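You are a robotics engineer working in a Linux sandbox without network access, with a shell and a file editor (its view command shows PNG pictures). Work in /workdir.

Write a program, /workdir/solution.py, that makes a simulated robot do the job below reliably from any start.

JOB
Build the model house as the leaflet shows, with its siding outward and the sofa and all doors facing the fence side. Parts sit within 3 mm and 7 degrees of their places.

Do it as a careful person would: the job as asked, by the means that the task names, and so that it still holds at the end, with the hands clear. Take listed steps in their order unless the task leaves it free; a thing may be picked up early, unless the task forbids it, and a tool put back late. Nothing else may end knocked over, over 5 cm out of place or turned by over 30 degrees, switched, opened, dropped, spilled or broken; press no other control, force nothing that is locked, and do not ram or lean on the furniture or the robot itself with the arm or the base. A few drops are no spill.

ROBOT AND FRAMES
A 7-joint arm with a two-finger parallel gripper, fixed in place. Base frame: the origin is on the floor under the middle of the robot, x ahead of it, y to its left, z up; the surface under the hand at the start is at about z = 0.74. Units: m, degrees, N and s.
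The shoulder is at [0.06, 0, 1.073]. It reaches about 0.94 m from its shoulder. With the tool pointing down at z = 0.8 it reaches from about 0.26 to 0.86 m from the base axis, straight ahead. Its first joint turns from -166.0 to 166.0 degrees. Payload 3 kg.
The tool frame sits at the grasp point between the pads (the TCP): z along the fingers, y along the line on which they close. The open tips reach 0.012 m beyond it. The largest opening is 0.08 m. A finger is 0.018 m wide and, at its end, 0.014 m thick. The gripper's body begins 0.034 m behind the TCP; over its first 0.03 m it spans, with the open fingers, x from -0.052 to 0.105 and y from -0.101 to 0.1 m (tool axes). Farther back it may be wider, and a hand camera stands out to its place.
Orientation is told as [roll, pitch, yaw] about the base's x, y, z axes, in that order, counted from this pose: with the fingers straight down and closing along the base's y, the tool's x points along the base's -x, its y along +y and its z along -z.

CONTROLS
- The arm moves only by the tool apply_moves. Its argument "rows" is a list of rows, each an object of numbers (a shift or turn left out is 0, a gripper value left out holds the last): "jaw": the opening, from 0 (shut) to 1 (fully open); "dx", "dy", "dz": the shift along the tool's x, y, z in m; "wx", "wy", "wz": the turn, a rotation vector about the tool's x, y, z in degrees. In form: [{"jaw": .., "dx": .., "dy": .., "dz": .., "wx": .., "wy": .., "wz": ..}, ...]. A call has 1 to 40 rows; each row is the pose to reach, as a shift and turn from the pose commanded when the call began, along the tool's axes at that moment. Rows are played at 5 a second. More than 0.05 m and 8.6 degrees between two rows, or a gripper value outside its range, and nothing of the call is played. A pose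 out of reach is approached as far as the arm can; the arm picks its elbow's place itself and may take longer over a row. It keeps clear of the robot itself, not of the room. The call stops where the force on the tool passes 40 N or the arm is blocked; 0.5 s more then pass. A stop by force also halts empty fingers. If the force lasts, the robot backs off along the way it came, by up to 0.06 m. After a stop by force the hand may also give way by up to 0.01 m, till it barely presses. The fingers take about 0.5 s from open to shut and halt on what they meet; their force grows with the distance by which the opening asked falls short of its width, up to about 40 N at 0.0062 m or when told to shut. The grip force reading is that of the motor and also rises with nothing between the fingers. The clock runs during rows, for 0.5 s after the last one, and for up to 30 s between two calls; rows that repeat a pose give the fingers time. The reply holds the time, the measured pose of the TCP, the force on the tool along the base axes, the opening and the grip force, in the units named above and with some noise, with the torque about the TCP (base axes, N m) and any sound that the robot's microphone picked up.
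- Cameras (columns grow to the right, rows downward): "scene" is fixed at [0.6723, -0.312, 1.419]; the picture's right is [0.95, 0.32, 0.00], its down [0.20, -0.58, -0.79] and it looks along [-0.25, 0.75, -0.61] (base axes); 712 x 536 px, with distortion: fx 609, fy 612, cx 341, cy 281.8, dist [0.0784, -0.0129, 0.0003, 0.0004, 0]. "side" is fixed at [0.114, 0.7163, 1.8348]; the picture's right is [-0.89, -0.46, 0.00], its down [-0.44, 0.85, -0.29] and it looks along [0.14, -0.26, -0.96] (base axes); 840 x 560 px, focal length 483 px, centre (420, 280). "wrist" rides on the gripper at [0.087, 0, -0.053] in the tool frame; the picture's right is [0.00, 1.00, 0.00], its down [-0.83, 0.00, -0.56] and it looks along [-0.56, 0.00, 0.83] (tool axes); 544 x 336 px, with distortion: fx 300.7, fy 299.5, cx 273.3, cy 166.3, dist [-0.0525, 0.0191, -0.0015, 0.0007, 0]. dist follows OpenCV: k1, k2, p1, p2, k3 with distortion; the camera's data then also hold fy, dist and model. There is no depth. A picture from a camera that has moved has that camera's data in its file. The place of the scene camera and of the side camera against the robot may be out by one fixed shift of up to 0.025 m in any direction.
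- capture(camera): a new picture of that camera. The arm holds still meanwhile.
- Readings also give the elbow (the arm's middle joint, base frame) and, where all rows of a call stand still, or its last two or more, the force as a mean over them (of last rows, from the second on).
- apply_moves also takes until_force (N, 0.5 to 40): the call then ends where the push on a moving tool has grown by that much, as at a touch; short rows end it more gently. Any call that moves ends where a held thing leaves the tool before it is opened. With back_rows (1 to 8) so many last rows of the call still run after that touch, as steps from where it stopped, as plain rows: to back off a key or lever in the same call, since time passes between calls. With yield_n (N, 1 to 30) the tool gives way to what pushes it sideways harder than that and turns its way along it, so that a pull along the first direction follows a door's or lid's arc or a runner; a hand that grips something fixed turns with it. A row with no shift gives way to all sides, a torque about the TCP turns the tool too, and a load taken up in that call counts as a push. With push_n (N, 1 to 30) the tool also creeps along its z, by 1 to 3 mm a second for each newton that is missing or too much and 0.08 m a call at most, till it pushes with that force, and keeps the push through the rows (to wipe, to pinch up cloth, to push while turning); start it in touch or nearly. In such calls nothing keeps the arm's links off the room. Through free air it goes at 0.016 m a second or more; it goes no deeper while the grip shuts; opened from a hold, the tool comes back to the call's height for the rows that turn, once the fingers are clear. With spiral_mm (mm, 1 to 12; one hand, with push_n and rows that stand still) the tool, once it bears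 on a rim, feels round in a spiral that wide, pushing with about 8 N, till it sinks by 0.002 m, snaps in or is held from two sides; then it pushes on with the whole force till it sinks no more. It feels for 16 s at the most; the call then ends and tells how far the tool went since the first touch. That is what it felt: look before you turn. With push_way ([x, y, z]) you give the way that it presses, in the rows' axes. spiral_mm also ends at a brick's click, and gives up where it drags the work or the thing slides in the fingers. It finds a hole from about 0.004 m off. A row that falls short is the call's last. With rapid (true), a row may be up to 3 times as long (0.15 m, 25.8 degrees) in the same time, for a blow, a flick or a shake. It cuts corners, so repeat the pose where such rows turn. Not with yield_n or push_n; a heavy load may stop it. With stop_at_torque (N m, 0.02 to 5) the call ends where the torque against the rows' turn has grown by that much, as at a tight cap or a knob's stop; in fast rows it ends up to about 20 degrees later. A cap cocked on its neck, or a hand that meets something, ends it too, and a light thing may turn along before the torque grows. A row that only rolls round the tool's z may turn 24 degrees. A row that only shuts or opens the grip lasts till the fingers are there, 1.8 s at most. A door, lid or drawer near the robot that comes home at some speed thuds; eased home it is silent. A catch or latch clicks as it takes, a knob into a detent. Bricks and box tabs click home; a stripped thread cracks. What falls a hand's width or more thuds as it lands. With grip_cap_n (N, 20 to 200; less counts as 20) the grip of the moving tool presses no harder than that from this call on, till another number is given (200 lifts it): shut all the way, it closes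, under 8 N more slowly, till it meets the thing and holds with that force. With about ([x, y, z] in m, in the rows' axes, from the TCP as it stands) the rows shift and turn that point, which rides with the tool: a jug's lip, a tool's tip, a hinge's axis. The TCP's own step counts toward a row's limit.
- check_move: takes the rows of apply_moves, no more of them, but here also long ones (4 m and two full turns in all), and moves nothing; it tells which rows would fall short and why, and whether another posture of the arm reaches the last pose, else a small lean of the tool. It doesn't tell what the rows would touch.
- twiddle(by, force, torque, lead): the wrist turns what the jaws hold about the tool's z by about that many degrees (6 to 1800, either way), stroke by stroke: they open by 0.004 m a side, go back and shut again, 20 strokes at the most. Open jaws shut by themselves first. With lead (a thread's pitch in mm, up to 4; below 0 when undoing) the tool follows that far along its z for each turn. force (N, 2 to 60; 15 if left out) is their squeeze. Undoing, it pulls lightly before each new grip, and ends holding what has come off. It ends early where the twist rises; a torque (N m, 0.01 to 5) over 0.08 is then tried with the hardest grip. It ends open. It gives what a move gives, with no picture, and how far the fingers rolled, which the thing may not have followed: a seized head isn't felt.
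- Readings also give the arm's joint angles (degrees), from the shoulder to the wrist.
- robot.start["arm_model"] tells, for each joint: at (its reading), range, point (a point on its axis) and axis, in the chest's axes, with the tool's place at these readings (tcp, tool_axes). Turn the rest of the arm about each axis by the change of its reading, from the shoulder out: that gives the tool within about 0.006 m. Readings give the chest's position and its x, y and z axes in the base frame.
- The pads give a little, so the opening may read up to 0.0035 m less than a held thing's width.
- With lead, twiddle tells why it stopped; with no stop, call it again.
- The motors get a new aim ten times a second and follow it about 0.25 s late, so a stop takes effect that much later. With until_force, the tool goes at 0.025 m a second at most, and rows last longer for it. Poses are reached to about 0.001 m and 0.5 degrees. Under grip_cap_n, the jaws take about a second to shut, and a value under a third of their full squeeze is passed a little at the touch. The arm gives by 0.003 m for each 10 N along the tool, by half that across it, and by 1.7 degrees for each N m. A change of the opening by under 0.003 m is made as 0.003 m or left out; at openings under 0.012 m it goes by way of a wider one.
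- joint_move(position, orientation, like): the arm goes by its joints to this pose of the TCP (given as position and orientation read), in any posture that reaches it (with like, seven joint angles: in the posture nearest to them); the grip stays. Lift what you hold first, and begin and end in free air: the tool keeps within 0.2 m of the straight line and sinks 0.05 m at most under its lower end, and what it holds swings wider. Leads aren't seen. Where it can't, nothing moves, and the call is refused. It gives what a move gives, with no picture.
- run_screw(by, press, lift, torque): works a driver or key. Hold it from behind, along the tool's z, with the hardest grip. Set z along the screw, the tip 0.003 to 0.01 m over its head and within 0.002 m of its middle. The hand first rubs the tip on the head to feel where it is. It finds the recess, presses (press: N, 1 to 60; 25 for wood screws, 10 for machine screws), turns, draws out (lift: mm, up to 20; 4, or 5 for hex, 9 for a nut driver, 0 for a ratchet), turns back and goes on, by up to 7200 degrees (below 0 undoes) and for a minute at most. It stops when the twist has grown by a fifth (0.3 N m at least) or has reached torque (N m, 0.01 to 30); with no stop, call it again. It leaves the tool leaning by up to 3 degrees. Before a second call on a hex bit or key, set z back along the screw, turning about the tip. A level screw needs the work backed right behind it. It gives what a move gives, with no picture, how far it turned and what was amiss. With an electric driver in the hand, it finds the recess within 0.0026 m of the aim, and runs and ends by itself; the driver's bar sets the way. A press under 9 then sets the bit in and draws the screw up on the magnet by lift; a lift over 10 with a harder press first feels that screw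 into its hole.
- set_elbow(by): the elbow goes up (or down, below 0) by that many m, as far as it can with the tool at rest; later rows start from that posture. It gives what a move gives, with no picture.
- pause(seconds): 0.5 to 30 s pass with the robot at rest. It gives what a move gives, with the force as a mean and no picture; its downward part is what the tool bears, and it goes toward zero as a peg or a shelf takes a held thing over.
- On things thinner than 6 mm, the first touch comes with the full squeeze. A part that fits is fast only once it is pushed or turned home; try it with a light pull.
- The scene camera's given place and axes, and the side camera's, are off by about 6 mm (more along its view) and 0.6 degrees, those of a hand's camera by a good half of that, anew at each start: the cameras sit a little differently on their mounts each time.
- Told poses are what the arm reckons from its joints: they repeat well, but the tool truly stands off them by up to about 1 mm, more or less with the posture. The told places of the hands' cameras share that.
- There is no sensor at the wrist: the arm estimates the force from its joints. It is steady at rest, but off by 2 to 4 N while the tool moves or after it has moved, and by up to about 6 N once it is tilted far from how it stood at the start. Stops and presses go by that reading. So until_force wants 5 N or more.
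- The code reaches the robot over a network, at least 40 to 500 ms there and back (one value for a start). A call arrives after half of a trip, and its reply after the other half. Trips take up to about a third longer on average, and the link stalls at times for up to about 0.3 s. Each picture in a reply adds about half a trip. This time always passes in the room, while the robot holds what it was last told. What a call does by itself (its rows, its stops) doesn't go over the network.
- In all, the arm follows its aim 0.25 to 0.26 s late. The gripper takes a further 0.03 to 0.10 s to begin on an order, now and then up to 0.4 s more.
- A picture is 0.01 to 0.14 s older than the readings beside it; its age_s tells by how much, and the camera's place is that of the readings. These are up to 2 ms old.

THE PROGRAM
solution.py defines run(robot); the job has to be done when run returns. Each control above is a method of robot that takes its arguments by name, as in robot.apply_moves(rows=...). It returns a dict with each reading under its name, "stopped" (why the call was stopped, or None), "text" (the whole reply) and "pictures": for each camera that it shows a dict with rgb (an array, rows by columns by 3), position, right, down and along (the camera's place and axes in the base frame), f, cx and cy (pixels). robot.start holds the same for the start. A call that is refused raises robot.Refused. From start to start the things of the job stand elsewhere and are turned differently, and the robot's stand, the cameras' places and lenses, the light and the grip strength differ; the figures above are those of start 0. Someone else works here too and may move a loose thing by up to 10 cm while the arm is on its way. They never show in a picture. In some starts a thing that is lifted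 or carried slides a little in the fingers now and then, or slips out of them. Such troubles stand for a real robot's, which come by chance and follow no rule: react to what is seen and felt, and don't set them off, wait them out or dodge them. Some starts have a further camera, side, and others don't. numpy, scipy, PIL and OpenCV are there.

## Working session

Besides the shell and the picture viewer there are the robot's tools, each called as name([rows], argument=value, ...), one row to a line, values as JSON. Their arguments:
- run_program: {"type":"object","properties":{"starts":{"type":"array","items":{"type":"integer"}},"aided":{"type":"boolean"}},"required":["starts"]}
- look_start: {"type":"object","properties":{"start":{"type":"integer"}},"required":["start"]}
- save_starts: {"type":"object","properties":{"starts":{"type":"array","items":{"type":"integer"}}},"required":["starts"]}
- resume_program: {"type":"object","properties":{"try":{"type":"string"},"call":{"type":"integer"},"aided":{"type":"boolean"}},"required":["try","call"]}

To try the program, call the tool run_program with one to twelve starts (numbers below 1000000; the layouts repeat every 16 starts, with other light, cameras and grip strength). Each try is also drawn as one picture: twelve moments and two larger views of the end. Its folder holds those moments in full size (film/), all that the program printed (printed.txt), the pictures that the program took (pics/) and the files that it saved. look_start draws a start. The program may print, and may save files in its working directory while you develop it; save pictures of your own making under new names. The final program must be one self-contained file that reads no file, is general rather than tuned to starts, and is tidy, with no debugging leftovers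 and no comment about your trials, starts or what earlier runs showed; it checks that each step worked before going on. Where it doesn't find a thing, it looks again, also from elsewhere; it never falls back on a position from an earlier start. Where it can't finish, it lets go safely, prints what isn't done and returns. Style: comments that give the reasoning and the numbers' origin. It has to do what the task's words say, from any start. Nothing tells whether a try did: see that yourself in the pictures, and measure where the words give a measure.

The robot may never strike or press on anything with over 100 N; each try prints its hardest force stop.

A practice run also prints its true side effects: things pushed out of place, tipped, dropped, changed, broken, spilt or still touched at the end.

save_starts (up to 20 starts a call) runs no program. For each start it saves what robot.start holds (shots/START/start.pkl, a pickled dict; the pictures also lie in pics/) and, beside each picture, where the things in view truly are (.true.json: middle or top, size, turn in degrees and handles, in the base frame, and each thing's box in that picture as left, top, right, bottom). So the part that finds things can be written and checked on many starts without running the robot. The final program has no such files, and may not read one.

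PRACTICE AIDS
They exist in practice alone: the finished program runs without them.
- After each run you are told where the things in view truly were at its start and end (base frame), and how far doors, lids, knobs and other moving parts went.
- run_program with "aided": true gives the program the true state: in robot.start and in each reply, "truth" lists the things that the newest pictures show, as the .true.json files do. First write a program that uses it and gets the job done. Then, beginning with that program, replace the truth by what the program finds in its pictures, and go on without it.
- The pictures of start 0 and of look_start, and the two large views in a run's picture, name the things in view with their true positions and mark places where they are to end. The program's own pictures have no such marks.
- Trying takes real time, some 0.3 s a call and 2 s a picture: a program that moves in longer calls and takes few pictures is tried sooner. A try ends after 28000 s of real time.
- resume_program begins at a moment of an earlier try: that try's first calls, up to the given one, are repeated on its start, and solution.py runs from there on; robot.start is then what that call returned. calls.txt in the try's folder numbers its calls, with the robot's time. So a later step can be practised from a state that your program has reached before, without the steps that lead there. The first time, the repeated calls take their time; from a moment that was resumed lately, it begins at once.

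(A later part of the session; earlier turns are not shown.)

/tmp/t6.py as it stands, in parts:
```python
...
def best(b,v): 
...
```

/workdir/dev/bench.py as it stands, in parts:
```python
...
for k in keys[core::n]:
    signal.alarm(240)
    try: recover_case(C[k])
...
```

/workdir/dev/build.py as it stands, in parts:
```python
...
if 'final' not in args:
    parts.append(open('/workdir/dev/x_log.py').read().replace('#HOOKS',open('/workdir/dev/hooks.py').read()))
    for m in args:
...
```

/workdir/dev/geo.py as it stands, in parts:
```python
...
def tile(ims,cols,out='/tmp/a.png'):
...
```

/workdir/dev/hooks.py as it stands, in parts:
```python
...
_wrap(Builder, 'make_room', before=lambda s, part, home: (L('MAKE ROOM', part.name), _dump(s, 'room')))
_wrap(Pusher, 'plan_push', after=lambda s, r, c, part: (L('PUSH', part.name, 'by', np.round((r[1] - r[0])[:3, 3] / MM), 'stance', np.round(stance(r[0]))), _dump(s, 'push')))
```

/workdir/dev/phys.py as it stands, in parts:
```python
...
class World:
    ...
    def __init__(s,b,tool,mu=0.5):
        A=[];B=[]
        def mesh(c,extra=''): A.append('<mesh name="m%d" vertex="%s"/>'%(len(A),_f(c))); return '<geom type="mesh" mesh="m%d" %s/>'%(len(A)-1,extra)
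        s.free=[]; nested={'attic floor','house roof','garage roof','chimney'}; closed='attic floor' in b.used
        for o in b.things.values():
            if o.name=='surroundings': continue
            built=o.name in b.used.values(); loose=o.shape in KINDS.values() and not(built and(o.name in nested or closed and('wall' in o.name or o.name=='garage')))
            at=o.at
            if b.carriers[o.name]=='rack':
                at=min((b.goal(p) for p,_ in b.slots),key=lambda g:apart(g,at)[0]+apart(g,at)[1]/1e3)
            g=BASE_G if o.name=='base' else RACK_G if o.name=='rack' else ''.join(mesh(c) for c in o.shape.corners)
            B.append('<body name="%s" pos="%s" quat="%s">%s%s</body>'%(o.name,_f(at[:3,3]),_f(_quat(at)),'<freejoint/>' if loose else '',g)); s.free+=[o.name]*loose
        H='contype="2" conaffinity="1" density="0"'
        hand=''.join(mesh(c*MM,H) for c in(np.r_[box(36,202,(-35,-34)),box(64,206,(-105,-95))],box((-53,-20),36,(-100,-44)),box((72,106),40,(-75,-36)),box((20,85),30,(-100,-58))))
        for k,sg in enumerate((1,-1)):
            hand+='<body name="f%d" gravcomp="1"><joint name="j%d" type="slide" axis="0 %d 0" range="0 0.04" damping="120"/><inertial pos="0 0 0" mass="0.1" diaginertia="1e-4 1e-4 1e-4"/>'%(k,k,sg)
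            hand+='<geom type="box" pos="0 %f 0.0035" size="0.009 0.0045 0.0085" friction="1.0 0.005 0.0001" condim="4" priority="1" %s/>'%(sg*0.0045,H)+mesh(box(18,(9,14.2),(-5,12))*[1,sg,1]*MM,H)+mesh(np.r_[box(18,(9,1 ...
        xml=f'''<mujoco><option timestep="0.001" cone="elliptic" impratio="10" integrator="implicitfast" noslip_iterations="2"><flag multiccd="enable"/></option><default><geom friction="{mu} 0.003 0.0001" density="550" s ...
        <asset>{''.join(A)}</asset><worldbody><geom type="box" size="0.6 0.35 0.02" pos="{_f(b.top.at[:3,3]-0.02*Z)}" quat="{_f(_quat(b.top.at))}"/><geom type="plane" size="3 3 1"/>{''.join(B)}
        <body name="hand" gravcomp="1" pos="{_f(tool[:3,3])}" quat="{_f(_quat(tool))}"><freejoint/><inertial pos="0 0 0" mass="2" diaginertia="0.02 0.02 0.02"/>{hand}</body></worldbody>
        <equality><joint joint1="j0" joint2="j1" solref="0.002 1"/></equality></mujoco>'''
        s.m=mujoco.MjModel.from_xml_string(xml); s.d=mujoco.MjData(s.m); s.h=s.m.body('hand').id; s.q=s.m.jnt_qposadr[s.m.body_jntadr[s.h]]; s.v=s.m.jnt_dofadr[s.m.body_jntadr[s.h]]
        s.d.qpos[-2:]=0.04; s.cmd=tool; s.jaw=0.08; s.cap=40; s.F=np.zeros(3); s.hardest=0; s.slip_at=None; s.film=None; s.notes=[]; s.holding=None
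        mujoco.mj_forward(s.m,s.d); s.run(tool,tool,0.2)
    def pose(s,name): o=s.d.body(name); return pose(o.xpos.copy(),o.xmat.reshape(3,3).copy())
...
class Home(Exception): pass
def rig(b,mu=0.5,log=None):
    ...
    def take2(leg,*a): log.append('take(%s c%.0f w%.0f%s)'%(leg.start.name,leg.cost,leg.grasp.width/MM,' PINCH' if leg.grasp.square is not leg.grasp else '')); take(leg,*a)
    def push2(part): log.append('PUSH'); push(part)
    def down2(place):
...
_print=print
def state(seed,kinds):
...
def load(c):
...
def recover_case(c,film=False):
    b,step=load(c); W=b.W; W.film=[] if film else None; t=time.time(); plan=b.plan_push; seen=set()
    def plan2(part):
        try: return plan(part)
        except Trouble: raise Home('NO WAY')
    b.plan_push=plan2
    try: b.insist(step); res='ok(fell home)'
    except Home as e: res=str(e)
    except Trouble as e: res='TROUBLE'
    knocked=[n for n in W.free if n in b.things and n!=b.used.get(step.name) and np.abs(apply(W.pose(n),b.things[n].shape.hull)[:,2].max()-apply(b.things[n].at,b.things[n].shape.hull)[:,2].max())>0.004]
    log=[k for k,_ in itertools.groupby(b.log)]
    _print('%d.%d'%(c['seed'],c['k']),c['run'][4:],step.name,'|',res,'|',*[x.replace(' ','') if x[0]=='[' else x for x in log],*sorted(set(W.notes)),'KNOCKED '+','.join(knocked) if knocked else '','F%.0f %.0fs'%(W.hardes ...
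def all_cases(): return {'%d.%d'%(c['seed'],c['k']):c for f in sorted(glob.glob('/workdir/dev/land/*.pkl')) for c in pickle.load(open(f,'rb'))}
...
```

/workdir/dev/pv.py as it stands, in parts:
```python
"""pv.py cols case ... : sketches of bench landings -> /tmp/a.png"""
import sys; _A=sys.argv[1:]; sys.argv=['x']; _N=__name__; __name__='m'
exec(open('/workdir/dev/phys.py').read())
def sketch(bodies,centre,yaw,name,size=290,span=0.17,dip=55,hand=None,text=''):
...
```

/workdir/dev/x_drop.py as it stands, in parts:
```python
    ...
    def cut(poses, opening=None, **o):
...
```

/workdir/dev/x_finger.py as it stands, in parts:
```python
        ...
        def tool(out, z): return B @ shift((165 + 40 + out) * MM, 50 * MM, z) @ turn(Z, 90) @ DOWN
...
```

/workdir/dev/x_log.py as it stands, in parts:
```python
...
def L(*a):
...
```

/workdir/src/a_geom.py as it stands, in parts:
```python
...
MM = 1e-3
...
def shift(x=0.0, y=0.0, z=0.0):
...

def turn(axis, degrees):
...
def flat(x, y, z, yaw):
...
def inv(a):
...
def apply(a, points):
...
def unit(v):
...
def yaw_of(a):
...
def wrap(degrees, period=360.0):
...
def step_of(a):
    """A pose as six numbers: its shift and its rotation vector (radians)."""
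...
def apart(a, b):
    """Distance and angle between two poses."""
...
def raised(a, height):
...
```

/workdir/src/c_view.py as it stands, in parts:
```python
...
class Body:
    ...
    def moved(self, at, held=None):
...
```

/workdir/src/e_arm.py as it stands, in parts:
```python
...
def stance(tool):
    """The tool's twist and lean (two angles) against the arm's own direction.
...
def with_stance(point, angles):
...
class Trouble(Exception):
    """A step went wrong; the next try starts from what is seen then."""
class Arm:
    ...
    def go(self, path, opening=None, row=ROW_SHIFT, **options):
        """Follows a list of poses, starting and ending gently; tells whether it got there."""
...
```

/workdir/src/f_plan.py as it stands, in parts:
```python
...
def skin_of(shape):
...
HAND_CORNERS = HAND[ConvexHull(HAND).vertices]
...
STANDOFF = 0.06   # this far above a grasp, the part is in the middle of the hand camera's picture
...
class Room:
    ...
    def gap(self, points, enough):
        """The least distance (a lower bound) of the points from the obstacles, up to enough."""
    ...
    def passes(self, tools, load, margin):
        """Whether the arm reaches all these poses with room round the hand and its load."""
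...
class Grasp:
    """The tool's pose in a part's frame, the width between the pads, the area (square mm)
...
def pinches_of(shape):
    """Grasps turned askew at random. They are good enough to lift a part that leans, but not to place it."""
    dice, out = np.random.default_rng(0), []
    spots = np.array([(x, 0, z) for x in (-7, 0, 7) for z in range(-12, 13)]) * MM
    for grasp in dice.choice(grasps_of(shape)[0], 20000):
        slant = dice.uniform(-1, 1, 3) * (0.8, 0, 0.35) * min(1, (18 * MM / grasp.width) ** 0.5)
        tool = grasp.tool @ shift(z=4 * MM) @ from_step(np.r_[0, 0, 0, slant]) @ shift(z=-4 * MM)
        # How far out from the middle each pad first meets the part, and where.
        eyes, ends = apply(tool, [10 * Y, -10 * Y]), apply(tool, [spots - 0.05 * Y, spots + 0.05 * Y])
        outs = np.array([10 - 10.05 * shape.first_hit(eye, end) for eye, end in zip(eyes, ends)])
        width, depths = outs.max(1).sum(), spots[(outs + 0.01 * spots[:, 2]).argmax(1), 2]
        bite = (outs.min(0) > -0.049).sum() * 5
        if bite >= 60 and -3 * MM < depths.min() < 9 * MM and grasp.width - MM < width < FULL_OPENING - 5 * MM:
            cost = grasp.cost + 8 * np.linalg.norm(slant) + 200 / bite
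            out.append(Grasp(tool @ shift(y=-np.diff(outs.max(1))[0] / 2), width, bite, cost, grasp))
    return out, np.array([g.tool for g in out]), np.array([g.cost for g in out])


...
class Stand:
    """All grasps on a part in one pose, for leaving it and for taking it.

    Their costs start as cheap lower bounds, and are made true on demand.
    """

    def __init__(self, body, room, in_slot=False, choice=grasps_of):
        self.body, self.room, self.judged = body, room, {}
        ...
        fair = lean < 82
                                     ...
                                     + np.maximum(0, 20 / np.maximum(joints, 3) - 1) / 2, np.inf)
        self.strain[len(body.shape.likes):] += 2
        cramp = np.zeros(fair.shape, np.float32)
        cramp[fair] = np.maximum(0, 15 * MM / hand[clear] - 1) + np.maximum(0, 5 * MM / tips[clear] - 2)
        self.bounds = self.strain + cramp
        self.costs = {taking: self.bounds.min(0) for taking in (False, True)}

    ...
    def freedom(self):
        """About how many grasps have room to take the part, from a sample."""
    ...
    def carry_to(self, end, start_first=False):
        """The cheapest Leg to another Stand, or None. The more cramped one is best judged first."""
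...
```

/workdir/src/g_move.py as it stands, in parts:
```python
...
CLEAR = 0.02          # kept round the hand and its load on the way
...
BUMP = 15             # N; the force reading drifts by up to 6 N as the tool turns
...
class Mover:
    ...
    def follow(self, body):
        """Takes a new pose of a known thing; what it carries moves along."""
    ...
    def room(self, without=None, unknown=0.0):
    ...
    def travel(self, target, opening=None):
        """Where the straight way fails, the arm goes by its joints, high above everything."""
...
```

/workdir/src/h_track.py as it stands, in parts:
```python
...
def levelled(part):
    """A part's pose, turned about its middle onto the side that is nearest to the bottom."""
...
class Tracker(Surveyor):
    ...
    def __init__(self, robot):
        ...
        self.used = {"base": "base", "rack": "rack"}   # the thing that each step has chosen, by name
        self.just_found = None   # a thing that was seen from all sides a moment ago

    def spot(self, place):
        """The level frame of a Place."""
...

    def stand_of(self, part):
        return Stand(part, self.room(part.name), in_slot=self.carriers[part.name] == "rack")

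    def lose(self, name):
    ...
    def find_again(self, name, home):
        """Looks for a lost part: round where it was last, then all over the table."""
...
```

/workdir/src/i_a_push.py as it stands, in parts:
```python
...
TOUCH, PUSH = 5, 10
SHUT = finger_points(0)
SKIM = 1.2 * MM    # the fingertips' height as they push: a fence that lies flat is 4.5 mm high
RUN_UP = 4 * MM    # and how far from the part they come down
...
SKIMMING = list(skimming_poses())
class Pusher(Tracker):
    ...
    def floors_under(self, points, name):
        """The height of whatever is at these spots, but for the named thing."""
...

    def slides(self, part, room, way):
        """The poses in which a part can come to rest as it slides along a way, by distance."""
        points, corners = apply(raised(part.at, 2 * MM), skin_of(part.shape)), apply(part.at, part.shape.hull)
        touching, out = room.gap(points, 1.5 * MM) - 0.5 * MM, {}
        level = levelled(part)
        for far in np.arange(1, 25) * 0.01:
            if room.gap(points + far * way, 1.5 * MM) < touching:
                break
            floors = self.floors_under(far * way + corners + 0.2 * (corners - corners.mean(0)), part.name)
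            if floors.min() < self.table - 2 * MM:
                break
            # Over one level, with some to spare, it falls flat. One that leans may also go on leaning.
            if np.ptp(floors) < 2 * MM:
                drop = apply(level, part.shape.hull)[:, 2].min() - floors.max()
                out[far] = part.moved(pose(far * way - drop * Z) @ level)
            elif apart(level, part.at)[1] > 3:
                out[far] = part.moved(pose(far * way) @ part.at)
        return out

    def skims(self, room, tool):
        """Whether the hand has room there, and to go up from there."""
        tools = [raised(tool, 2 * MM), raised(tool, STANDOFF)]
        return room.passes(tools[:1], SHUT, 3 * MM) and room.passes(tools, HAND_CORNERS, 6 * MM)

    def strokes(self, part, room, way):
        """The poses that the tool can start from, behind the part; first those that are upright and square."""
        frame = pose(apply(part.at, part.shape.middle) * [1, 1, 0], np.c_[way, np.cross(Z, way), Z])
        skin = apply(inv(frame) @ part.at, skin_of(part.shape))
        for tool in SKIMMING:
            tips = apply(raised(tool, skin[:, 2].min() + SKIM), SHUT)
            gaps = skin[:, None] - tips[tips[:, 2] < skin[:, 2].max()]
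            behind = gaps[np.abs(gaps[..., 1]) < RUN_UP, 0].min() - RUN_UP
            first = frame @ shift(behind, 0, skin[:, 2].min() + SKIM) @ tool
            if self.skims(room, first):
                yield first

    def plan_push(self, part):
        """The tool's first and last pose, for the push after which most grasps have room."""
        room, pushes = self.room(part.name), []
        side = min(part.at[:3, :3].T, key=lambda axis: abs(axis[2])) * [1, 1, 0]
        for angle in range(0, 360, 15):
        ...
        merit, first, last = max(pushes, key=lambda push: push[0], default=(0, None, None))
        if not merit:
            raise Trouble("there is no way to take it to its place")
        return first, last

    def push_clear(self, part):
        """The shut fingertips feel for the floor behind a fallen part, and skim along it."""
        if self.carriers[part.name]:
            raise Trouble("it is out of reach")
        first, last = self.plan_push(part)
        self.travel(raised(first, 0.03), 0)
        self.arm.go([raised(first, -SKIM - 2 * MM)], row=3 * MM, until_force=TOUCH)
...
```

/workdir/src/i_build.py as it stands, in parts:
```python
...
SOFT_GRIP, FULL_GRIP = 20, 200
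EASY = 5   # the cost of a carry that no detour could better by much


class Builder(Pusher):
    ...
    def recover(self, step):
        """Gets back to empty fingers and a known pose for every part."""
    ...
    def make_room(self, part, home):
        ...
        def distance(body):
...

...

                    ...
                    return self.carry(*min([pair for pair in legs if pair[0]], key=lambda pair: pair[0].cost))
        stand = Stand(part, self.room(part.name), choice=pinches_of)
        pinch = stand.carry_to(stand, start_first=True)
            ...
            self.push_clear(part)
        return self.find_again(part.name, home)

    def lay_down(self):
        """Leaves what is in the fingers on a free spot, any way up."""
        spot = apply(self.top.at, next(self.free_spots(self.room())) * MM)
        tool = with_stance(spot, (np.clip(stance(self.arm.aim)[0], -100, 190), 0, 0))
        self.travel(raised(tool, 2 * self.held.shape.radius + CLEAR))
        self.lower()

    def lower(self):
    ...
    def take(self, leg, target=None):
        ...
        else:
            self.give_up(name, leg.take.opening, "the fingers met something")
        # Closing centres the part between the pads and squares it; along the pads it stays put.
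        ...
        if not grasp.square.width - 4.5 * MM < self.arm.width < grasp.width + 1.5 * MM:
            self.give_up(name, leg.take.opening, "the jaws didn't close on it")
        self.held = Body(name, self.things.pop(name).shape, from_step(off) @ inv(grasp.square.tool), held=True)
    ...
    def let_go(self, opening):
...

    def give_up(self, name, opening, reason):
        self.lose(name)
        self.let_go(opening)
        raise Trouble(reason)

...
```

```bash
cd /workdir && ls runs/026_start205 runs/025_start205 dev/x_*; cat runs/026_start205/log.txt | cut -c1-220 | tail -40; cat runs/026_start205/printed.txt | tail -30 | cut -c1-200
```

```text
dev/x_drag.py
dev/x_drag2.py
dev/x_drop.py
dev/x_exp1.py
dev/x_exp2.py
dev/x_finger.py
dev/x_log.py
dev/x_resume.py
dev/x_survey.py

runs/025_start205:
calls.log
calls.txt
film
film.png
log.txt
pics
printed.txt
solution.py
st

runs/026_start205:
calls.log
calls.txt
film
film.png
log.txt
pics
printed.txt
solution.py
st
[100 865s cpu3]   push5 STOP at-end [0.7 0.5 4.3] F [0.9 1.8 0. ]
[104 874s cpu3] MODE pool A aim-at -0.0 [0.9 1.8 0. ] [] tool [ -6.4 -38.2   0.2] [1.6 4.7 5.3] part [ -5. -24.   0.] yaw 0.0 0 
[105 875s cpu3]   call set_elbow {'by': 0.2} stopped: None [] F [1.0, 2.4, 0.1] w 0.0 j [27.0, 6.0, 65.6, 131.0, -5.9, 61.0, 4.4] 
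[107 880s cpu3]   push5 STOP at-end [0.2 0.4 4.6] F [-0.4  1.3 -1.3]
[109 884s cpu3]   call apply_moves {'until_force': 25} stopped: stopped in row 13: the force on the tool passed its limit at 40 N (the readings are from after the stop); the commanded pose is now the measured one [] F [0
[109 884s cpu3]   push25 STOP at-end [ -2.  -10.4   1.6] F [0.7 2.4 2.5]
[112 887s cpu3] MODE pool B aim-at -0.1 [-0.4  1.3 -1.3] [array([-0.5,  0.8,  5.8])] tool [ 5.  29.   0.1] [0.7 2.4 2.5] part [ 3. 14.  0.] yaw 0.0 0 stopped in row 13: the force on the tool passed its limit at
[113 889s cpu3]   call set_elbow {'by': 0.2} stopped: None [] F [-0.4, 3.0, 0.9] w 0.0 j [26.8, -3.4, 65.9, 135.8, 3.5, 59.6, -2.9] 
[115 893s cpu4]   push5 STOP at-end [ 0.3 -0.2  4.5] F [2.2 0.7 0.8]
[119 901s cpu4]   call set_elbow {'by': 0.2} stopped: None [] F [0.8, 1.8, -0.7] w 0.0 j [50.6, 18.3, 38.0, 145.5, -29.9, 22.8, 22.6] 
[121 903s cpu4] MODE pool C aim-at 0.1 [2.2 0.7 0.8] [(array([ 2.1, -2.2,  9.2]), None)] tool [ -6.1 -37.2  -0.4] [ 3.   6.1 10.8] part [ -5. -26.   0.] yaw 1.0 0 
[122 904s cpu4]   call set_elbow {'by': 0.2} stopped: None [] F [0.2, 1.0, -0.2] w 0.0 j [39.7, 1.1, 52.7, 133.2, -0.8, 60.3, 0.4] 
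[124 909s cpu4]   push5 STOP at-end [0.5 0.1 4.7] F [ 1.1  1.8 -0.4]
[126 916s cpu4]   push25 ok at-end [ 0.1 -0.2  0.4] F [0.2 0.  2. ]
[129 920s cpu4] MODE pool D aim-at 0.0 [ 1.1  1.8 -0.4] [array([2.5, 1.4, 0.7])] tool [ 7.1 39.2 -0.3] [0.2 0.  2. ] part [ 7. 38.  0.] yaw 0.0 0 
[130 921s cpu4]   call set_elbow {'by': 0.2} stopped: None [] F [2.1, 2.4, -0.9] w 0.0 j [38.7, -5.7, 54.3, 138.0, 5.1, 59.6, -3.8] 
[132 926s cpu4]   push5 STOP at-end [0.3 0.1 4.4] F [ 1.5  1.8 -0.4]
[134 933s cpu4]   push25 ok at-end [0.9 2.  3.2] F [1.6 6.4 7.7]
[137 937s cpu4] MODE pool E aim-at -0.0 [ 1.5  1.8 -0.4] [array([ 2.2, -0.5,  8.3])] tool [ -6.1 -37.4   0.2] [1.6 6.4 7.7] part [ -2. -10.   0.] yaw 0.0 0 
[138 938s cpu4]   call set_elbow {'by': 0.2} stopped: None [] F [1.0, 3.0, 0.6] w 0.0 j [36.5, 5.0, 56.1, 130.7, -4.5, 61.1, 3.6] 
[140 942s cpu4]   push5 STOP at-end [0.7 0.1 4.5] F [-0.6  1.4 -1.3]
[144 952s cpu4] MODE pool F aim-at 0.0 [-0.6  1.4 -1.3] [] tool [ 7.4 39.1 -0.1] [1.5 0.3 2.2] part [ 0. 10.  0.] yaw 0.0 0 
[145 954s cpu4]   call set_elbow {'by': 0.2} stopped: None [] F [0.7, 2.9, 0.9] w 0.0 j [36.6, 1.9, 56.0, 132.8, -1.7, 60.3, 1.3] 
[149 963s cpu4]   push5 STOP at-end [0.  0.3 4.3] F [1.4 2.2 1.2]
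[153 971s cpu4] MODE garage roof A aim-at -0.0 [1.4 2.2 1.2] [] tool [  0.3 -39.2  -0.2] [0.6 3.7 4.8] part [  1. -15.   0.] yaw 0.0 0 
[155 976s cpu4]   push5 STOP at-end [ 0.7 -0.4  4.5] F [-0.3  1.9  0.8]
[157 981s cpu4]   push25 ok at-end [ 0.1 -0.2  1.1] F [ 1.3 -0.4  4.2]
[160 984s cpu4] MODE garage roof B aim-at 0.1 [-0.3  1.9  0.8] [array([-0.2,  1.2,  1.4])] tool [ 0.1 39.8 -0.4] [ 1.3 -0.4  4.2] part [ 1. 35.  0.] yaw 0.0 0 
[162 989s cpu4]   push5 STOP at-end [0.3 0.6 4.4] F [ 0.9  1.  -0.2]
[167 998s cpu4] MODE garage roof C aim-at 0.0 [ 0.9  1.  -0.2] [(array([1.1, 0.7, 5.8]), None)] tool [  0.6 -38.6  -0.2] [1.7 4.3 7.1] part [  0. -27.   0.] yaw -1.0 0 
[169 1003s cpu4]   push5 STOP at-end [-0.2 -0.5  4.1] F [ 1.1  3.2 -0.4]
[171 1011s cpu4]   push25 ok at-end [-0.6 -0.3  0.8] F [0.  0.5 1.5]
[174 1014s cpu4] MODE garage roof D aim-at -0.0 [ 1.1  3.2 -0.4] [array([0.3, 3. , 2.4])] tool [-0.6 39.7  0.1] [0.  0.5 1.5] part [-1. 19.  0.] yaw 0.0 0 
[176 1019s cpu4]   push5 STOP at-end [ 0.8 -0.1  4.1] F [ 0.4  2.7 -0.2]
[178 1026s cpu5]   push25 ok at-end [0.8 0.1 3.1] F [1.3 3.7 8. ]
[181 1030s cpu5] MODE garage roof E aim-at 0.0 [ 0.4  2.7 -0.2] [array([0.9, 3.1, 5.4])] tool [  0.8 -39.9   0.1] [1.3 3.7 8. ] part [ -1. -11.   0.] yaw 0.0 0 
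[183 1034s cpu5]   push5 STOP at-end [-0.1 -0.3  4.4] F [1.2 2.1 0.5]
[187 1044s cpu5] MODE garage roof F aim-at -0.0 [1.2 2.1 0.5] [] tool [ 1.  39.5 -0.3] [-0.9  0.5  6.3] part [ 1. 40.  0.] yaw 0.0 0 
[188 1046s cpu5] DONE 0 MB 112
[188 1046s cpu5] END
```

```bash
cd /workdir && pkill -f bench.py; cat > /tmp/f4.py <<'EOF'
import sys; A=sys.argv[1:]; sys.argv=['x']; __name__='m'
exec(open('/workdir/dev/phys.py').read())
C=all_cases(); G=collections.defaultdict(lambda:collections.defaultdict(list))
for k,c in C.items():
    if 'wall' in c['step']: continue
    at=c['poses'][c['name']]; u=at[2,:3]; i=np.abs(u).argmax(); tilt=np.degrees(np.arccos(min(1,abs(u[i]))))
    G[c['step'].split()[-1] if 'fence' in c['step'] else c['step']]['off' if at[2,3]<0.5 else ('-' if u[i]<0 else '+')+'xyz'[i]+('~' if tilt>4 else '')].append(k)
for s,g in G.items(): _print(s,{k:len(v) for k,v in g.items()})
EOF
python /tmp/f4.py
```

```text
fence {'+y': 24, '+z': 91, '-y': 14, '+y~': 8, '-y~': 10, '+z~': 9}
heater {'+z': 47, '+z~': 5, '+x~': 7, '-x~': 5, '+y~': 4, '-y~': 3, 'off': 1}
attic floor {'+z~': 9, '+z': 3}
doghouse {'+z': 63, '-y': 1, '+y': 1, '-z~': 3, '-x~': 3, '-x': 1}
house roof {'+z~': 7, '+z': 5}
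sofa {'+z': 43, '+z~': 2, '-y': 1, '+y': 2}
chimney {'+z': 18, '-y': 4, '+x': 5, '+x~': 1, '+y': 8}
pool {'+z~': 5, '+z': 29, '-x~': 1, '-z': 1}
garage roof {'+z': 27, '-z': 2, '+z~': 7}
```

```bash
cd /workdir && cat > /tmp/e4.py <<'EOF'
from dev.ed import *
f='src/i_build.py'
sub(f,'''        tool = with_stance(spot, (np.clip(stance(self.arm.aim)[0], -100, 190), 0, 0))
        self.travel(raised(tool, 2 * self.held.shape.radius + CLEAR))
''','''        tool = with_stance(spot, (np.clip(stance(self.arm.aim)[0], -100, 190), 0, 0))
        middle = apply(tool @ self.held.at, self.held.shape.middle)
        self.travel(raised(pose(spot - middle) @ tool, self.held.shape.radius + 2 * CLEAR))
''')
EOF
PYTHONPATH=. python /tmp/e4.py
cat > /tmp/f1.py <<'EOF'
import sys; A=sys.argv[1:]; sys.argv=['x']; __name__='m'
exec(open('/workdir/dev/pv.py').read().replace("_N=__name__","_N='m'"))
C=all_cases(); out=[]
for key in A:
    c=C[key]; b,step=load(c); W=b.W; W.film=[]; b.recover(step); n=c['name']; part=b.things[n]; B=dict(b.things)
    stand = Stand(part, b.room(part.name), choice=pinches_of); leg = stand.carry_to(stand, start_first=True); g=leg.grasp
    _print(key,np.round(step_of(inv(g.square.tool)@g.tool)*[1e3,1e3,1e3,57,57,57],1),g.width,g.area,np.round(g.square.tool[:3,3]/MM),np.round(g.square.tool[:3,2],2))
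    try: b.take(leg); b.lay_down()
    except Trouble as e: _print(e)
    F=W.film; first=min(i for i,(t,w,P) in enumerate(F) if apart(P[n],F[0][2][n])[0]>0.0007)
    for i in [first-2,first+5,first+12,first+18,first+24,first+30,len(F)-1]:
        t,w,P=F[min(i,len(F)-1)]; out.append(sketch([x.moved(P.get(k,x.at)) for k,x in B.items()],apply(P[n],part.shape.middle),yaw_of(t)+90,n,hand=(t,w),text='%d w%.0f'%(i,w*1e3),dip=12,size=230,span=0.09))
tile(out,7)
EOF
OMP_NUM_THREADS=1 timeout 500 python /tmp/f1.py 4.5 5.7 4.11 5.5
```

```text
4.5 [ -0.1  -1.9   0.3 -12.1  -0.   -4.8] 0.06950731806030142 230 [-38.  -8.  27.] [0.17 0.98 0.  ]
it slipped out of the fingers
5.7 [ -0.1  -1.9   0.3 -12.1  -0.   -4.8] 0.06950731806030142 230 [-38.  -8.  27.] [0.17 0.98 0.  ]
it slipped out of the fingers
4.11 [ -0.1  -1.9   0.3 -12.1  -0.   -4.8] 0.06950731806030142 230 [-38.  -8.  27.] [0.17 0.98 0.  ]
it slipped out of the fingers
5.5 [ 0.  -1.7  0.2 -9.6 -0.   0. ] 0.07032410882609064 170 [-42. -10.  27.] [-0.17  0.98  0.  ]
it slipped out of the fingers
```

View /tmp/a.png

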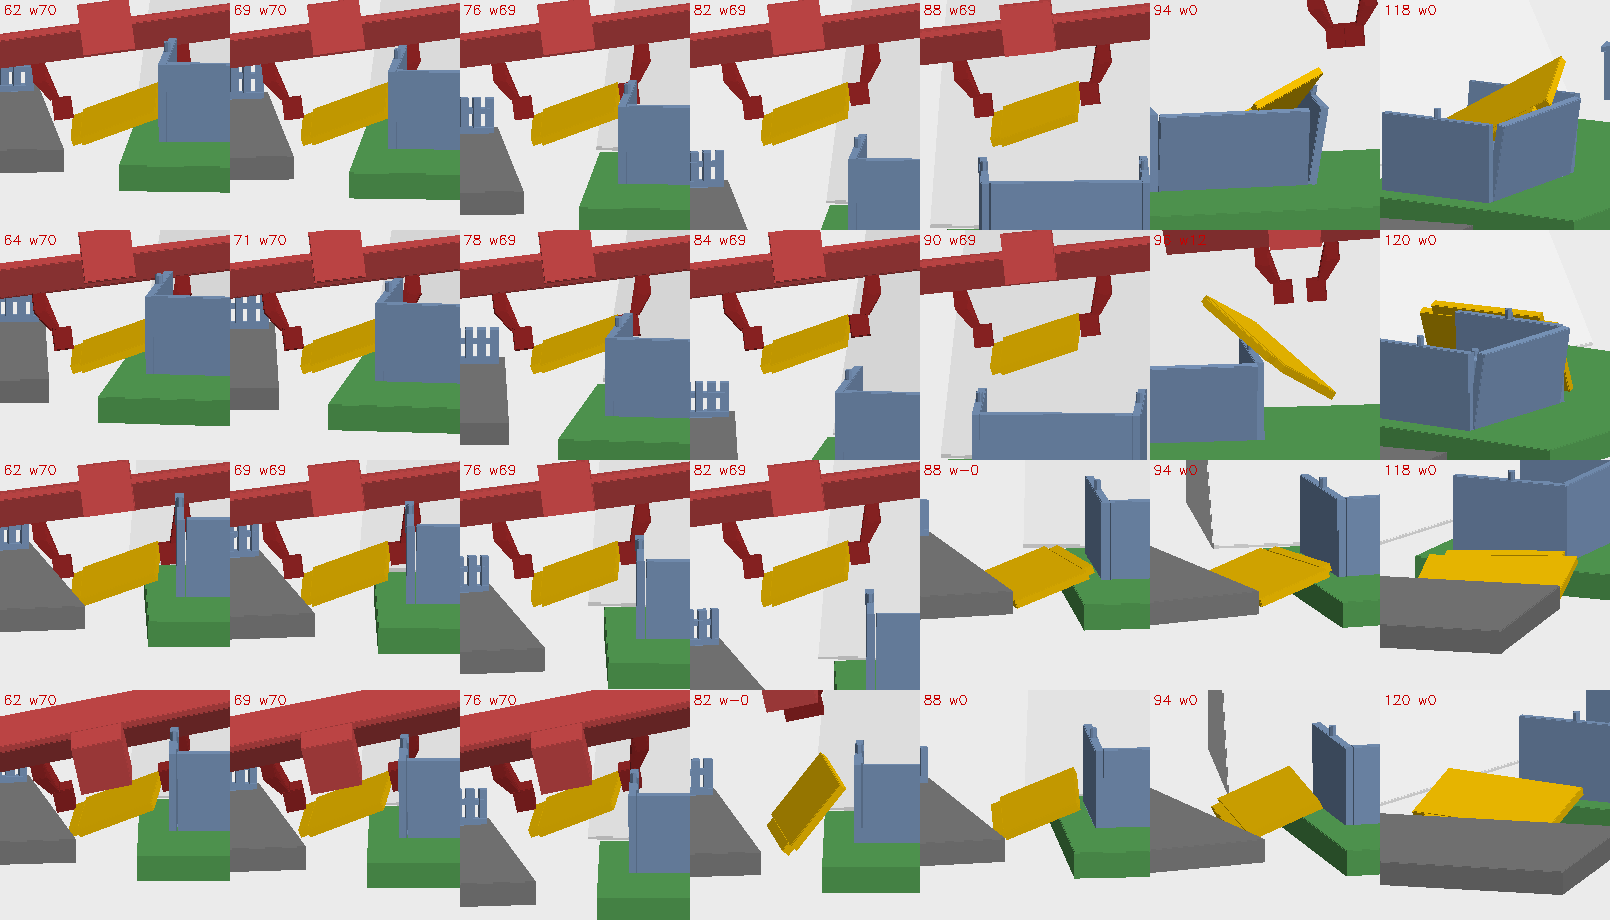

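```bash
cd /workdir && cat > /tmp/e5.py <<'EOF'
from dev.ed import *
f='src/f_plan.py'
sub(f,'''            cost = grasp.cost + 8 * np.linalg.norm(slant) + 200 / bite
            out.append(Grasp(tool @ shift(y=-np.diff(outs.max(1))[0] / 2), width, bite, cost, grasp))''',
'''            cost = grasp.cost + 8 * np.linalg.norm(slant) * wide + 200 / bite
            out.append(Grasp(tool @ shift(y=-np.diff(outs.max(1))[0] / 2), width, 0, cost, grasp))''')
sub(f,'''        slant = dice.uniform(-1, 1, 3) * (0.8, 0, 0.35) * min(1, (18 * MM / grasp.width) ** 0.5)
''','''        # What is narrower than a pad gets squared as the jaws close; what is wider may creep out.
        wide = max(1, grasp.width / (18 * MM))
        slant = dice.uniform(-1, 1, 3) * (0.8, 0, 0.35) / wide ** 0.5
''')
sub(f,'''    Their costs start as cheap lower bounds, and are made true on demand.
    """

    def __init__(self, body, room, in_slot=False, choice=grasps_of):''','''    Their costs start as cheap lower bounds, and are made true on demand. Those that
    are like one of the failed tool poses (to about 15 mm and 15 degrees) cost more.
    """

    def __init__(self, body, room, in_slot=False, choice=grasps_of, failed=()):''')
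sub(f,'''        self.strain[len(body.shape.likes):] += 2
''','''        self.strain[len(body.shape.likes):] += 2
        for tool in failed:
            self.strain[fair] += 8 * np.exp(-(((tools - tool) * (2.7, 2.7, 2.7, 67)) ** 2).sum((1, 2)))
''')
f='src/h_track.py'
sub(f,'''    def stand_of(self, part):
        return Stand(part, self.room(part.name), in_slot=self.carriers[part.name] == "rack")
''','''    def stand_of(self, part, choice=grasps_of):
        return Stand(part, self.room(part.name), self.carriers[part.name] == "rack", choice, self.failed)
''')
sub(f,'''        self.just_found = None   # a thing that was seen from all sides a moment ago
''','''        self.just_found = None   # a thing that was seen from all sides a moment ago
        self.failed = []         # the tool's poses where a grasp didn't work
''')
f='src/i_build.py'
sub(f,'''    def give_up(self, name, opening, reason):
        self.lose(name)
''','''    def give_up(self, name, tool, reason):
        self.failed.append(tool)
        self.lose(name)
''')
sub(f,'''        self.let_go(opening)
        raise Trouble(reason)''','''        self.let_go(self.leg.take.opening)
        raise Trouble(reason)''')
sub(f,'''self.give_up(name, leg.take.opening, "the fingers met''','''self.give_up(name, tool, "the fingers met''')
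sub(f,'''self.give_up(name, leg.take.opening, "the jaws''','''self.give_up(name, tool, "the jaws''')
cut(f,'''        stand = Stand(part, self.room(part.name), choice=pinches_of)''','''        return self.find_again(part.name, home)''','''        stand = self.stand_of(part, pinches_of)
        pinch = stand.carry_to(stand, start_first=True)
        push = None if pinch and pinch.cost < FAIR_PINCH else self.plan_push(part)
        if push:
            self.push_clear(part, *push)
        elif pinch:
            self.take(pinch)
            self.lay_down()
        else:
            raise Trouble("there is no way to take it to its place")
''')
sub(f,'''EASY = 5   # the cost of a carry that no detour could better by much
''','''EASY = 5          # the cost of a carry that no detour could better by much
FAIR_PINCH = 13   # and of a pinch that is likelier to work than a push
''')
f='src/i_a_push.py'
sub(f,'''        if not merit:
            raise Trouble("there is no way to take it to its place")
        return first, last
''','''        return (first, last) if merit and not self.carriers[part.name] else None
''')
sub(f,'''for the push after which most grasps have room."""''','''for the push after which most grasps have room; or None."""''')
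cut(f,'''    def push_clear(self, part):''','''        self.travel(raised(first, 0.03), 0)''','''    def push_clear(self, part, first, last):
        """The shut fingertips feel for the floor behind a fallen part, and skim along it."""
''')
f='dev/phys.py'
sub(f,"def push2(part): log.append('PUSH'); push(part)","def push2(part,first,last): log.append('PUSH%s'%np.round((last-first)[:2,3]@b.things['base'].at[:2,:2]/MM).astype(int).tolist()); push(part,first,last)")
cut(f,"    def plan2(part):","    try: b.insist","""    room0=b.make_room
    def room2(*a):
        try: return room0(*a)
        except Trouble as e:
            if 'no way' in str(e): raise Home('NO WAY')
            raise
    b.make_room=room2
""")
f='dev/hooks.py'
sub(f,"after=lambda s, r, c, part: (L('PUSH'","after=lambda s, r, c, part: r and (L('PUSH'")
EOF
PYTHONPATH=. python /tmp/e5.py; for c in 0 1; do (OMP_NUM_THREADS=1 nohup python dev/bench.py b $c 2 sofa heater garage attic roof pool doghouse chimney fence > dev/bench/b_$c.txt 2>&1 &); done; sleep 570; cat dev/bench/b_*.txt | wc -l;  cat dev/bench/b_*.txt | grep -v "| ok" | cut -c1-400
```

```text
55
114.7 start210 chimney | NO WAY | [chimney@[16,174,-12]up[1.0,0.0,0.04]]  F0 32s
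```

```bash
cd /workdir && cat dev/bench/b_*.txt | wc -l;  cat dev/bench/b_*.txt | grep -v "| ok" | cut -c1-400; cat > /tmp/e6.py <<'EOF'
from dev.ed import *
f='src/i_a_push.py'
cut(f,'''    def slides(self, part, room, way):''',None,'''    def slides(self, part, room, way):
        """The poses in which a part can come to rest as it slides along a way, each with its distance."""
        points, corners = apply(raised(part.at, 2 * MM), skin_of(part.shape)), apply(part.at, part.shape.hull)
        touching, level = room.gap(points, 1.5 * MM) - 0.5 * MM, levelled(part)
        for far in np.arange(1, 25) * 0.01:
            floors = self.floors_under(far * way + corners + 0.2 * (corners - corners.mean(0)), part.name)
            if room.gap(points + far * way, 1.5 * MM) < touching or floors.min() < self.table - 2 * MM:
                return
            # Over one level, with some to spare, it falls flat. One that leans may also go on leaning.
            if np.ptp(floors) < 2 * MM:
                drop = apply(level, part.shape.hull)[:, 2].min() - floors.max()
                yield far, part.moved(pose(far * way - drop * Z) @ level)
            elif apart(level, part.at)[1] > 3:
                yield far, part.moved(pose(far * way) @ part.at)

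    def skims(self, room, tool):
        """Whether the hand has room there, and to go up from there."""
        tools = [raised(tool, 2 * MM), raised(tool, STANDOFF)]
        return room.passes(tools[:1], SHUT, 3 * MM) and room.passes(tools, HAND_CORNERS, 6 * MM)

    def strokes(self, part, room, way, on_top):
        """The poses that the tool can start from, behind the part or on top of it; the better ones first."""
        frame = pose(apply(part.at, part.shape.middle) * [1, 1, 0], np.c_[way, np.cross(Z, way), Z])
        skin = apply(inv(frame) @ part.at, skin_of(part.shape))
        for share, tool in itertools.product((-0.5, 0, 0.5) if on_top else [0], SKIMMING):
            if on_top:
                along = share * skin[:, 0].max()
                start = shift(along, 0, skin[np.linalg.norm(skin[:, :2] - (along, 0), axis=1).argsort()[:8], 2].max())
            else:
                tips = apply(raised(tool, skin[:, 2].min() + SKIM), SHUT)
                gaps = skin[:, None] - tips[tips[:, 2] < skin[:, 2].max()]
                start = shift(gaps[np.abs(gaps[..., 1]) < RUN_UP, 0].min() - RUN_UP, 0, skin[:, 2].min() + SKIM)
            if self.skims(room, frame @ start @ tool):
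                yield frame @ start @ tool

    def plan_push(self, part):
        """For the push after which most grasps have room: the tool's first pose, its shift, and whether
        it bears on top. That comes last, since the fingertips hold no better than the table does."""
        room = self.room(part.name)
        side = min(part.at[:3, :3].T, key=lambda axis: abs(axis[2])) * [1, 1, 0]
        ways = {angle: unit(apply(turn(Z, angle), side)) for angle in range(0, 360, 15)}
        # A short push, and one square on a side, keep their course best.
        goals = [(Stand(end, room).freedom() / (1 + far / 0.1 + abs(wrap(angle, 90)) / 30), angle, far + RUN_UP)
                 for angle in ways for far, end in list(self.slides(part, room, ways[angle]))[::-2]]
        starts = functools.cache(lambda angle, on_top: list(self.strokes(part, room, ways[angle], on_top)))
        for on_top, (merit, angle, far) in itertools.product((False, True), sorted(goals, reverse=True)):
            for first in starts(angle, on_top) if merit else ():
                if all(self.skims(room, pose(gone * ways[angle]) @ first) for gone in np.arange(far, 0, -0.01)):
                    return first, far * ways[angle], on_top
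        return None

    def push_clear(self, part, first, move, on_top):
        """The shut fingertips feel their way down. Then they skim the floor, or press lightly on the part."""
        self.travel(raised(first, 0.03), 0)
        self.arm.go([raised(first, -4 * MM)], row=3 * MM, until_force=TOUCH)
        start = raised(self.arm.aim, -SKIM if on_top else SKIM)
        self.arm.go([start])
        self.arm.go([pose(move) @ start], row=4.5 * MM, until_force=BUMP if on_top else PUSH)
        self.follow(part.moved(pose((self.arm.aim - start)[:3, 3]) @ part.at))
        self.lose(part.name)
        off = raised(self.arm.aim, RUN_UP) if on_top else pose(-RUN_UP * unit(move)) @ self.arm.aim
        self.arm.go([off, raised(off, STANDOFF)])
''')
f='src/i_build.py'
sub(f,'''        stand = self.stand_of(part, pinches_of)
''','''        if self.carriers[part.name]:
            raise Trouble("there is no way to take it to its place")
        stand = self.stand_of(part, pinches_of)
''')
f='dev/phys.py'
sub(f,"def push2(part,first,last): log.append('PUSH%s'%np.round((last-first)[:2,3]@b.things['base'].at[:2,:2]/MM).astype(int).tolist()); push(part,first,last)",
"def push2(part,first,move,top): log.append('%s%s'%('DRAG' if top else 'PUSH',np.round(move[:2]@b.things['base'].at[:2,:2]/MM).astype(int).tolist())); push(part,first,move,top)")
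sub(f,'pos="0 %f 0.0035" size="0.009 0.0045 0.0085"','pos="0 %f 0.0033" size="0.009 0.0045 0.0083"')
f='dev/hooks.py'
sub(f,"np.round((r[1] - r[0])[:3, 3] / MM), 'stance'","np.round(r[1] / MM), 'on top' * r[2], 'stance'")
EOF
PYTHONPATH=. python /tmp/e6.py; sleep 400;  cat dev/bench/b_*.txt | wc -l;  cat dev/bench/b_*.txt | grep -v "| ok" | cut -c1-400
```

```text
59
114.7 start210 chimney | NO WAY | [chimney@[16,174,-12]up[1.0,0.0,0.04]]  F0 32s
116.4 start211 heater | OFF TABLE |  F0 0s
105
114.7 start210 chimney | NO WAY | [chimney@[16,174,-12]up[1.0,0.0,0.04]]  F0 32s
116.4 start211 heater | OFF TABLE |  F0 0s
122.4 start205 right fence | TROUBLE | [fence2@[-326,169,0]up[0.0,1.0,-0.0]] take(fence 2 c17 w36) >0.0 take(fence 2 c8 w4) >rack "the arm can't get there" >1.0 "the arm can't get there" >rack "the arm can't get there" >1.0 "the arm can't get there" >rack "the arm can't get there" >1.0 "the arm can't get there" >rack "the arm can't get there" >1.0 "the arm can't get there" jump  F18 57s
124.9 start14 chimney | NO WAY | [chimney@[-55,158,-12]up[1.0,-0.0,0.04]]  F0 16s
134.0 start28 left fence | NO WAY | [fence1@[-197,6,-17]up[0.0,1.0,0.0]]  F0 13s
114.8 start210 chimney | NO WAY | [chimney@[-33,178,-12]up[-0.0,-1.0,0.04]]  F0 20s
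```

```bash
cd /workdir && sleep 300; pgrep -f bench.py; cat dev/bench/b_*.txt | wc -l;  cat dev/bench/b_*.txt | grep -v "| ok" | cut -c1-300 | tail -n +1; echo; cat dev/bench/b_*.txt | grep "| ok" | awk 'length>260' | cut -c1-520
```

```text
30360
140
114.7 start210 chimney | NO WAY | [chimney@[16,174,-12]up[1.0,0.0,0.04]]  F0 32s
116.4 start211 heater | OFF TABLE |  F0 0s
122.4 start205 right fence | TROUBLE | [fence2@[-326,169,0]up[0.0,1.0,-0.0]] take(fence 2 c17 w36) >0.0 take(fence 2 c8 w4) >rack "the arm can't get there" >1.0 "the arm can't get there" >rack "the arm can't get there" >1.0 "the arm can't get there" >rack "the arm can't get there" >1.0 "the arm can'
124.9 start14 chimney | NO WAY | [chimney@[-55,158,-12]up[1.0,-0.0,0.04]]  F0 16s
134.0 start28 left fence | NO WAY | [fence1@[-197,6,-17]up[0.0,1.0,0.0]]  F0 13s
134.8 start28 left fence | NO WAY | [fence1@[-358,116,-8]up[0.0,-0.86,-0.51]]  F0 33s
134.10 start28 left fence | NO WAY | [fence1@[-199,21,-9]up[-0.16,-0.95,0.25]]  F0 29s
140.6 start201 doghouse | NO WAY | [doghouse@[-92,-81,11]up[-1.0,-0.0,-0.0]]  F0 42s
141.4 start213 chimney | NO WAY | [chimney@[14,-1,8]up[0.0,1.0,0.04]]  F0 23s
114.8 start210 chimney | NO WAY | [chimney@[-33,178,-12]up[-0.0,-1.0,0.04]]  F0 20s
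124.0 start14 chimney | NO WAY | [chimney@[-30,158,-3]up[0.88,0.0,-0.47]]  F0 22s

111.1 start199 heater | ok | [heater@[-75,83,9]up[-0.96,0.29,-0.0]] take(heater c2 w18) >-0.5 "it doesn't seem to sit r" [heater@[-200,-173,-11]up[-0.96,0.29,-0.0]] take(heater c8 w18) >1.0 "it doesn't seem to sit r" [heater@[-192,-169,4]up[-0.0,0.0,1.0]] take(heater c0 w18) >base  F17 62s
136.7 start31 heater | ok | [heater@[-10,76,9]up[1.0,-0.1,-0.0]] take(heater c3 w18) >-0.5 "it doesn't seem to sit r" [heater@[496,59,-11]up[1.0,-0.1,-0.0]] take(heater c7 w18) >1.0 "it doesn't seem to sit r" [heater@[542,-164,3]up[-0.0,0.0,1.0]] take(heater c0 w18) >base  F17 38s
138.6 start201 pool | ok | [pool@[126,133,-10]up[0.0,-0.0,-1.0]] take(pool c6 w50) >-0.3 "it doesn't seem to sit r" [pool@[-466,90,4]up[-0.06,1.0,-0.0]] take(pool c5 w50) >0.9 "it doesn't seem to sit r" [pool@[-501,-25,-11]up[-0.0,0.0,1.0]] take(pool c2 w50) >base  F20 24s
111.7 start199 heater | ok | [heater@[-150,-158,-11]up[0.77,0.63,-0.0]] take(heater c3 w18) >-0.5 "it doesn't seem to sit r" [heater@[-200,-173,-11]up[0.77,0.64,-0.0]] take(heater c9 w18) >1.0 "it doesn't seem to sit r" [heater@[-191,-169,4]up[-0.0,0.0,1.0]] take(heater c0 w18) >base  F17 50s
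116.1 start211 heater | ok | [heater@[-138,-9,9]up[0.47,0.88,-0.0]] take(heater c2 w18) >-0.5 "it doesn't seem to sit r" [heater@[-220,-169,-11]up[0.47,0.88,-0.0]] take(heater c6 w18) >1.0 "it doesn't seem to sit r" [heater@[-205,-155,-11]up[-0.1,1.0,0.0]] take(heater c1 w47) >0.0 take(heater c5 w18) >1.0 "it doesn't seem to sit r" [heater@[-221,-174,4]up[-0.0,0.0,1.0]] take(heater c0 w18) >base  F15 68s
```

```bash
cd /workdir && sleep 60; pkill -f bench.py; P="114.7 122.4 124.9 134.0 134.8 134.10 140.6 141.4 114.8 124.0 4.10 8.0 10.1 11.10 13.0 13.7 14.9 18.3 5.5 5.9 10.2 13.8 13.11 14.3 17.2 21.6 21.10 4.5 5.7 4.11"; echo $P > dev/bench/hard2; sed -i 's/signal.alarm(240)/signal.alarm(420)/' dev/bench.py; for c in 0 1; do (OMP_NUM_THREADS=1 nohup python dev/bench.py c $c 2 $P > dev/bench/c_$c.txt 2>&1 &); done; sleep 510; cat dev/bench/c_*.txt | cut -c1-600
```

```text
4.5 start11 window wall | NO WAY | [wall4@[-184,100,-4]up[0.02,-0.94,0.35]] take(wall 4 c13 w70 PINCH) "it slipped out of the fi" [wall4@[-190,95,-5]up[0.04,-0.95,0.3]]  F6 13s
4.11 start11 window wall | NO WAY | [wall4@[-188,91,-5]up[-0.0,-0.94,0.34]] take(wall 4 c15 w70 PINCH) "it slipped out of the fi" [wall4@[-198,83,-6]up[0.05,-0.97,0.26]]  F8 6s
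5.7 start11 window wall | NO WAY | [wall4@[-182,103,-3]up[0.05,-0.94,0.34]] take(wall 4 c13 w70 PINCH) "the jaws didn't close on" [wall4@[-186,101,-4]up[0.04,-0.95,0.32]]  F16 7s
8.0 start11 right wall | NO WAY | [wall3@[-176,27,-1]up[0.04,0.93,0.36]]  F0 9s
10.2 start28 window wall | NO WAY | [wall4@[-151,122,-4]up[-0.0,0.93,-0.38]]  F0 3s
13.0 start14 window wall | NO WAY | [wall4@[-124,126,-3]up[-0.07,0.96,-0.28]]  F0 2s
13.8 start14 window wall | NO WAY | [wall4@[-128,130,-6]up[-0.0,0.94,-0.33]]  F0 2s
14.3 start210 window wall | TIMEOUT | [wall4@[-183,40,-3]up[0.04,-0.94,0.34]] DRAG[-87, 115] [wall4@[-184,40,-4]up[0.05,-0.94,0.33]] DRAG[-45, 59] [wall4@[-185,41,-4]up[0.05,-0.95,0.32]] DRAG[-46, 58] [wall4@[-186,41,-4]up[0.05,-0.95,0.32]] DRAG[-46, 58] [wall4@[-186,41,-4]up[0.05,-0.95,0.32]] DRAG[-46, 58] [wall4@[-187,41,-4]up[0.05,-0.95,0.31]] DRAG[-46, 58] [wall4@[-187,41,-4]up[0.05,-0.95,0.31]] DRAG[-39, 50] [wall4@[-188,41,-4]up[0.05,-0.95,0.3]] DRAG[-40, 50] [wall4@[-190,41,-4]up[0.05,-0.96,0.29]] DRAG[-35, 41] [wall4@[-190,41,-4]up[0.05,-0.96,0.29]] "it doesn't get nearer to" DRAG[-35,
17.2 start28 window wall | NO WAY | [wall4@[-179,34,-3]up[0.0,-0.91,0.41]] DRAG[2, -224] [wall4@[-182,31,-4]up[0.01,-0.93,0.37]]  F13 21s
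4.10 start11 window wall | NO WAY | [wall4@[-171,122,-4]up[-0.0,0.93,-0.38]]  F0 9s
5.5 start11 window wall | NO WAY | [wall4@[-184,101,-4]up[-0.0,-0.93,0.36]] take(wall 4 c15 w70 PINCH) "the jaws didn't close on" [wall4@[-193,100,-6]up[0.0,-0.95,0.31]]  F14 11s
5.9 start11 window wall | NO WAY | [wall4@[-192,87,-6]up[0.0,-0.95,0.32]]  F0 2s
10.1 start28 window wall | NO WAY | [wall4@[-183,41,-4]up[0.0,-0.93,0.37]] DRAG[2, -224] [wall4@[-181,18,-3]up[0.01,-0.93,0.37]]  F11 20s
11.10 start210 left wall | NO WAY | [wall2@[-230,-39,-3]up[-0.03,0.94,0.34]]  F0 10s
13.7 start14 window wall | NO WAY | [wall4@[-180,61,-3]up[0.0,-0.92,0.4]] DRAG[-53, -197] [wall4@[-181,60,-3]up[-0.0,-0.92,0.39]] DRAG[-44, -158] [wall4@[-182,59,-4]up[-0.01,-0.92,0.38]] DRAG[-40, -138] [wall4@[-183,58,-4]up[-0.01,-0.93,0.37]] DRAG[-42, -138] [wall4@[-184,57,-4]up[-0.02,-0.93,0.36]] DRAG[-43, -137] [wall4@[-184,56,-4]up[-0.02,-0.94,0.35]] DRAG[-69, -213] [wall4@[-185,55,-4]up[-0.02,-0.94,0.34]]  F17 95s
13.11 start14 window wall | ok(off 51) | [wall4@[-64,58,33]up[0.39,-0.85,0.34]] DRAG[21, 71] [wall4@[-64,60,32]up[0.38,-0.86,0.33]] take(wall 4 c13 w70 PINCH) "the jaws didn't close on" [wall4@[-88,53,24]up[0.35,-0.93,0.11]] DRAG[-42, 13] [wall4@[-94,60,21]up[0.37,-0.93,0.08]] take(wall 4 c19 w70) "the fingers met somethin" [wall4@[-94,63,20]up[0.37,-0.93,0.08]] take(wall 4 c20 w70) "the fingers met somethin" [wall4@[-94,68,19]up[0.37,-0.93,0.08]] take(wall 4 c11 w70) >0.0 take(wall 4 c13 w70) >0.0 take(wall 4 c6 w6) >base KNOCKED heater F17 309s
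```

```bash
cd /workdir && pkill -f bench.py; cat > /tmp/f3.py <<'EOF'
import sys; A=sys.argv[1:]; sys.argv=['x']; __name__='m'
exec(open('/workdir/dev/pv.py').read().replace("_N=__name__","_N='m'"))
C=all_cases(); out=[]
for k in A:
    c=C[k]; b,run,step,rng=state(c['seed'],c['kinds']); B=[x.moved(c['poses'].get(x.name,x.at)) for x in b.things.values()]; p=[x for x in B if x.name==c['name']][0]
    out.append(sketch(B,apply(p.at,p.shape.middle),yaw_of(b.top.at),p.name,text=k,size=300,span=0.3,dip=88))
tile(out,5)
EOF
OMP_NUM_THREADS=1 timeout 550 python /tmp/f3.py 4.10 5.9 8.0 10.1 10.2 11.10 13.0 13.7 14.3 18.3 114.7 124.9 134.0 134.8 141.4
```

```text
(no output)
```

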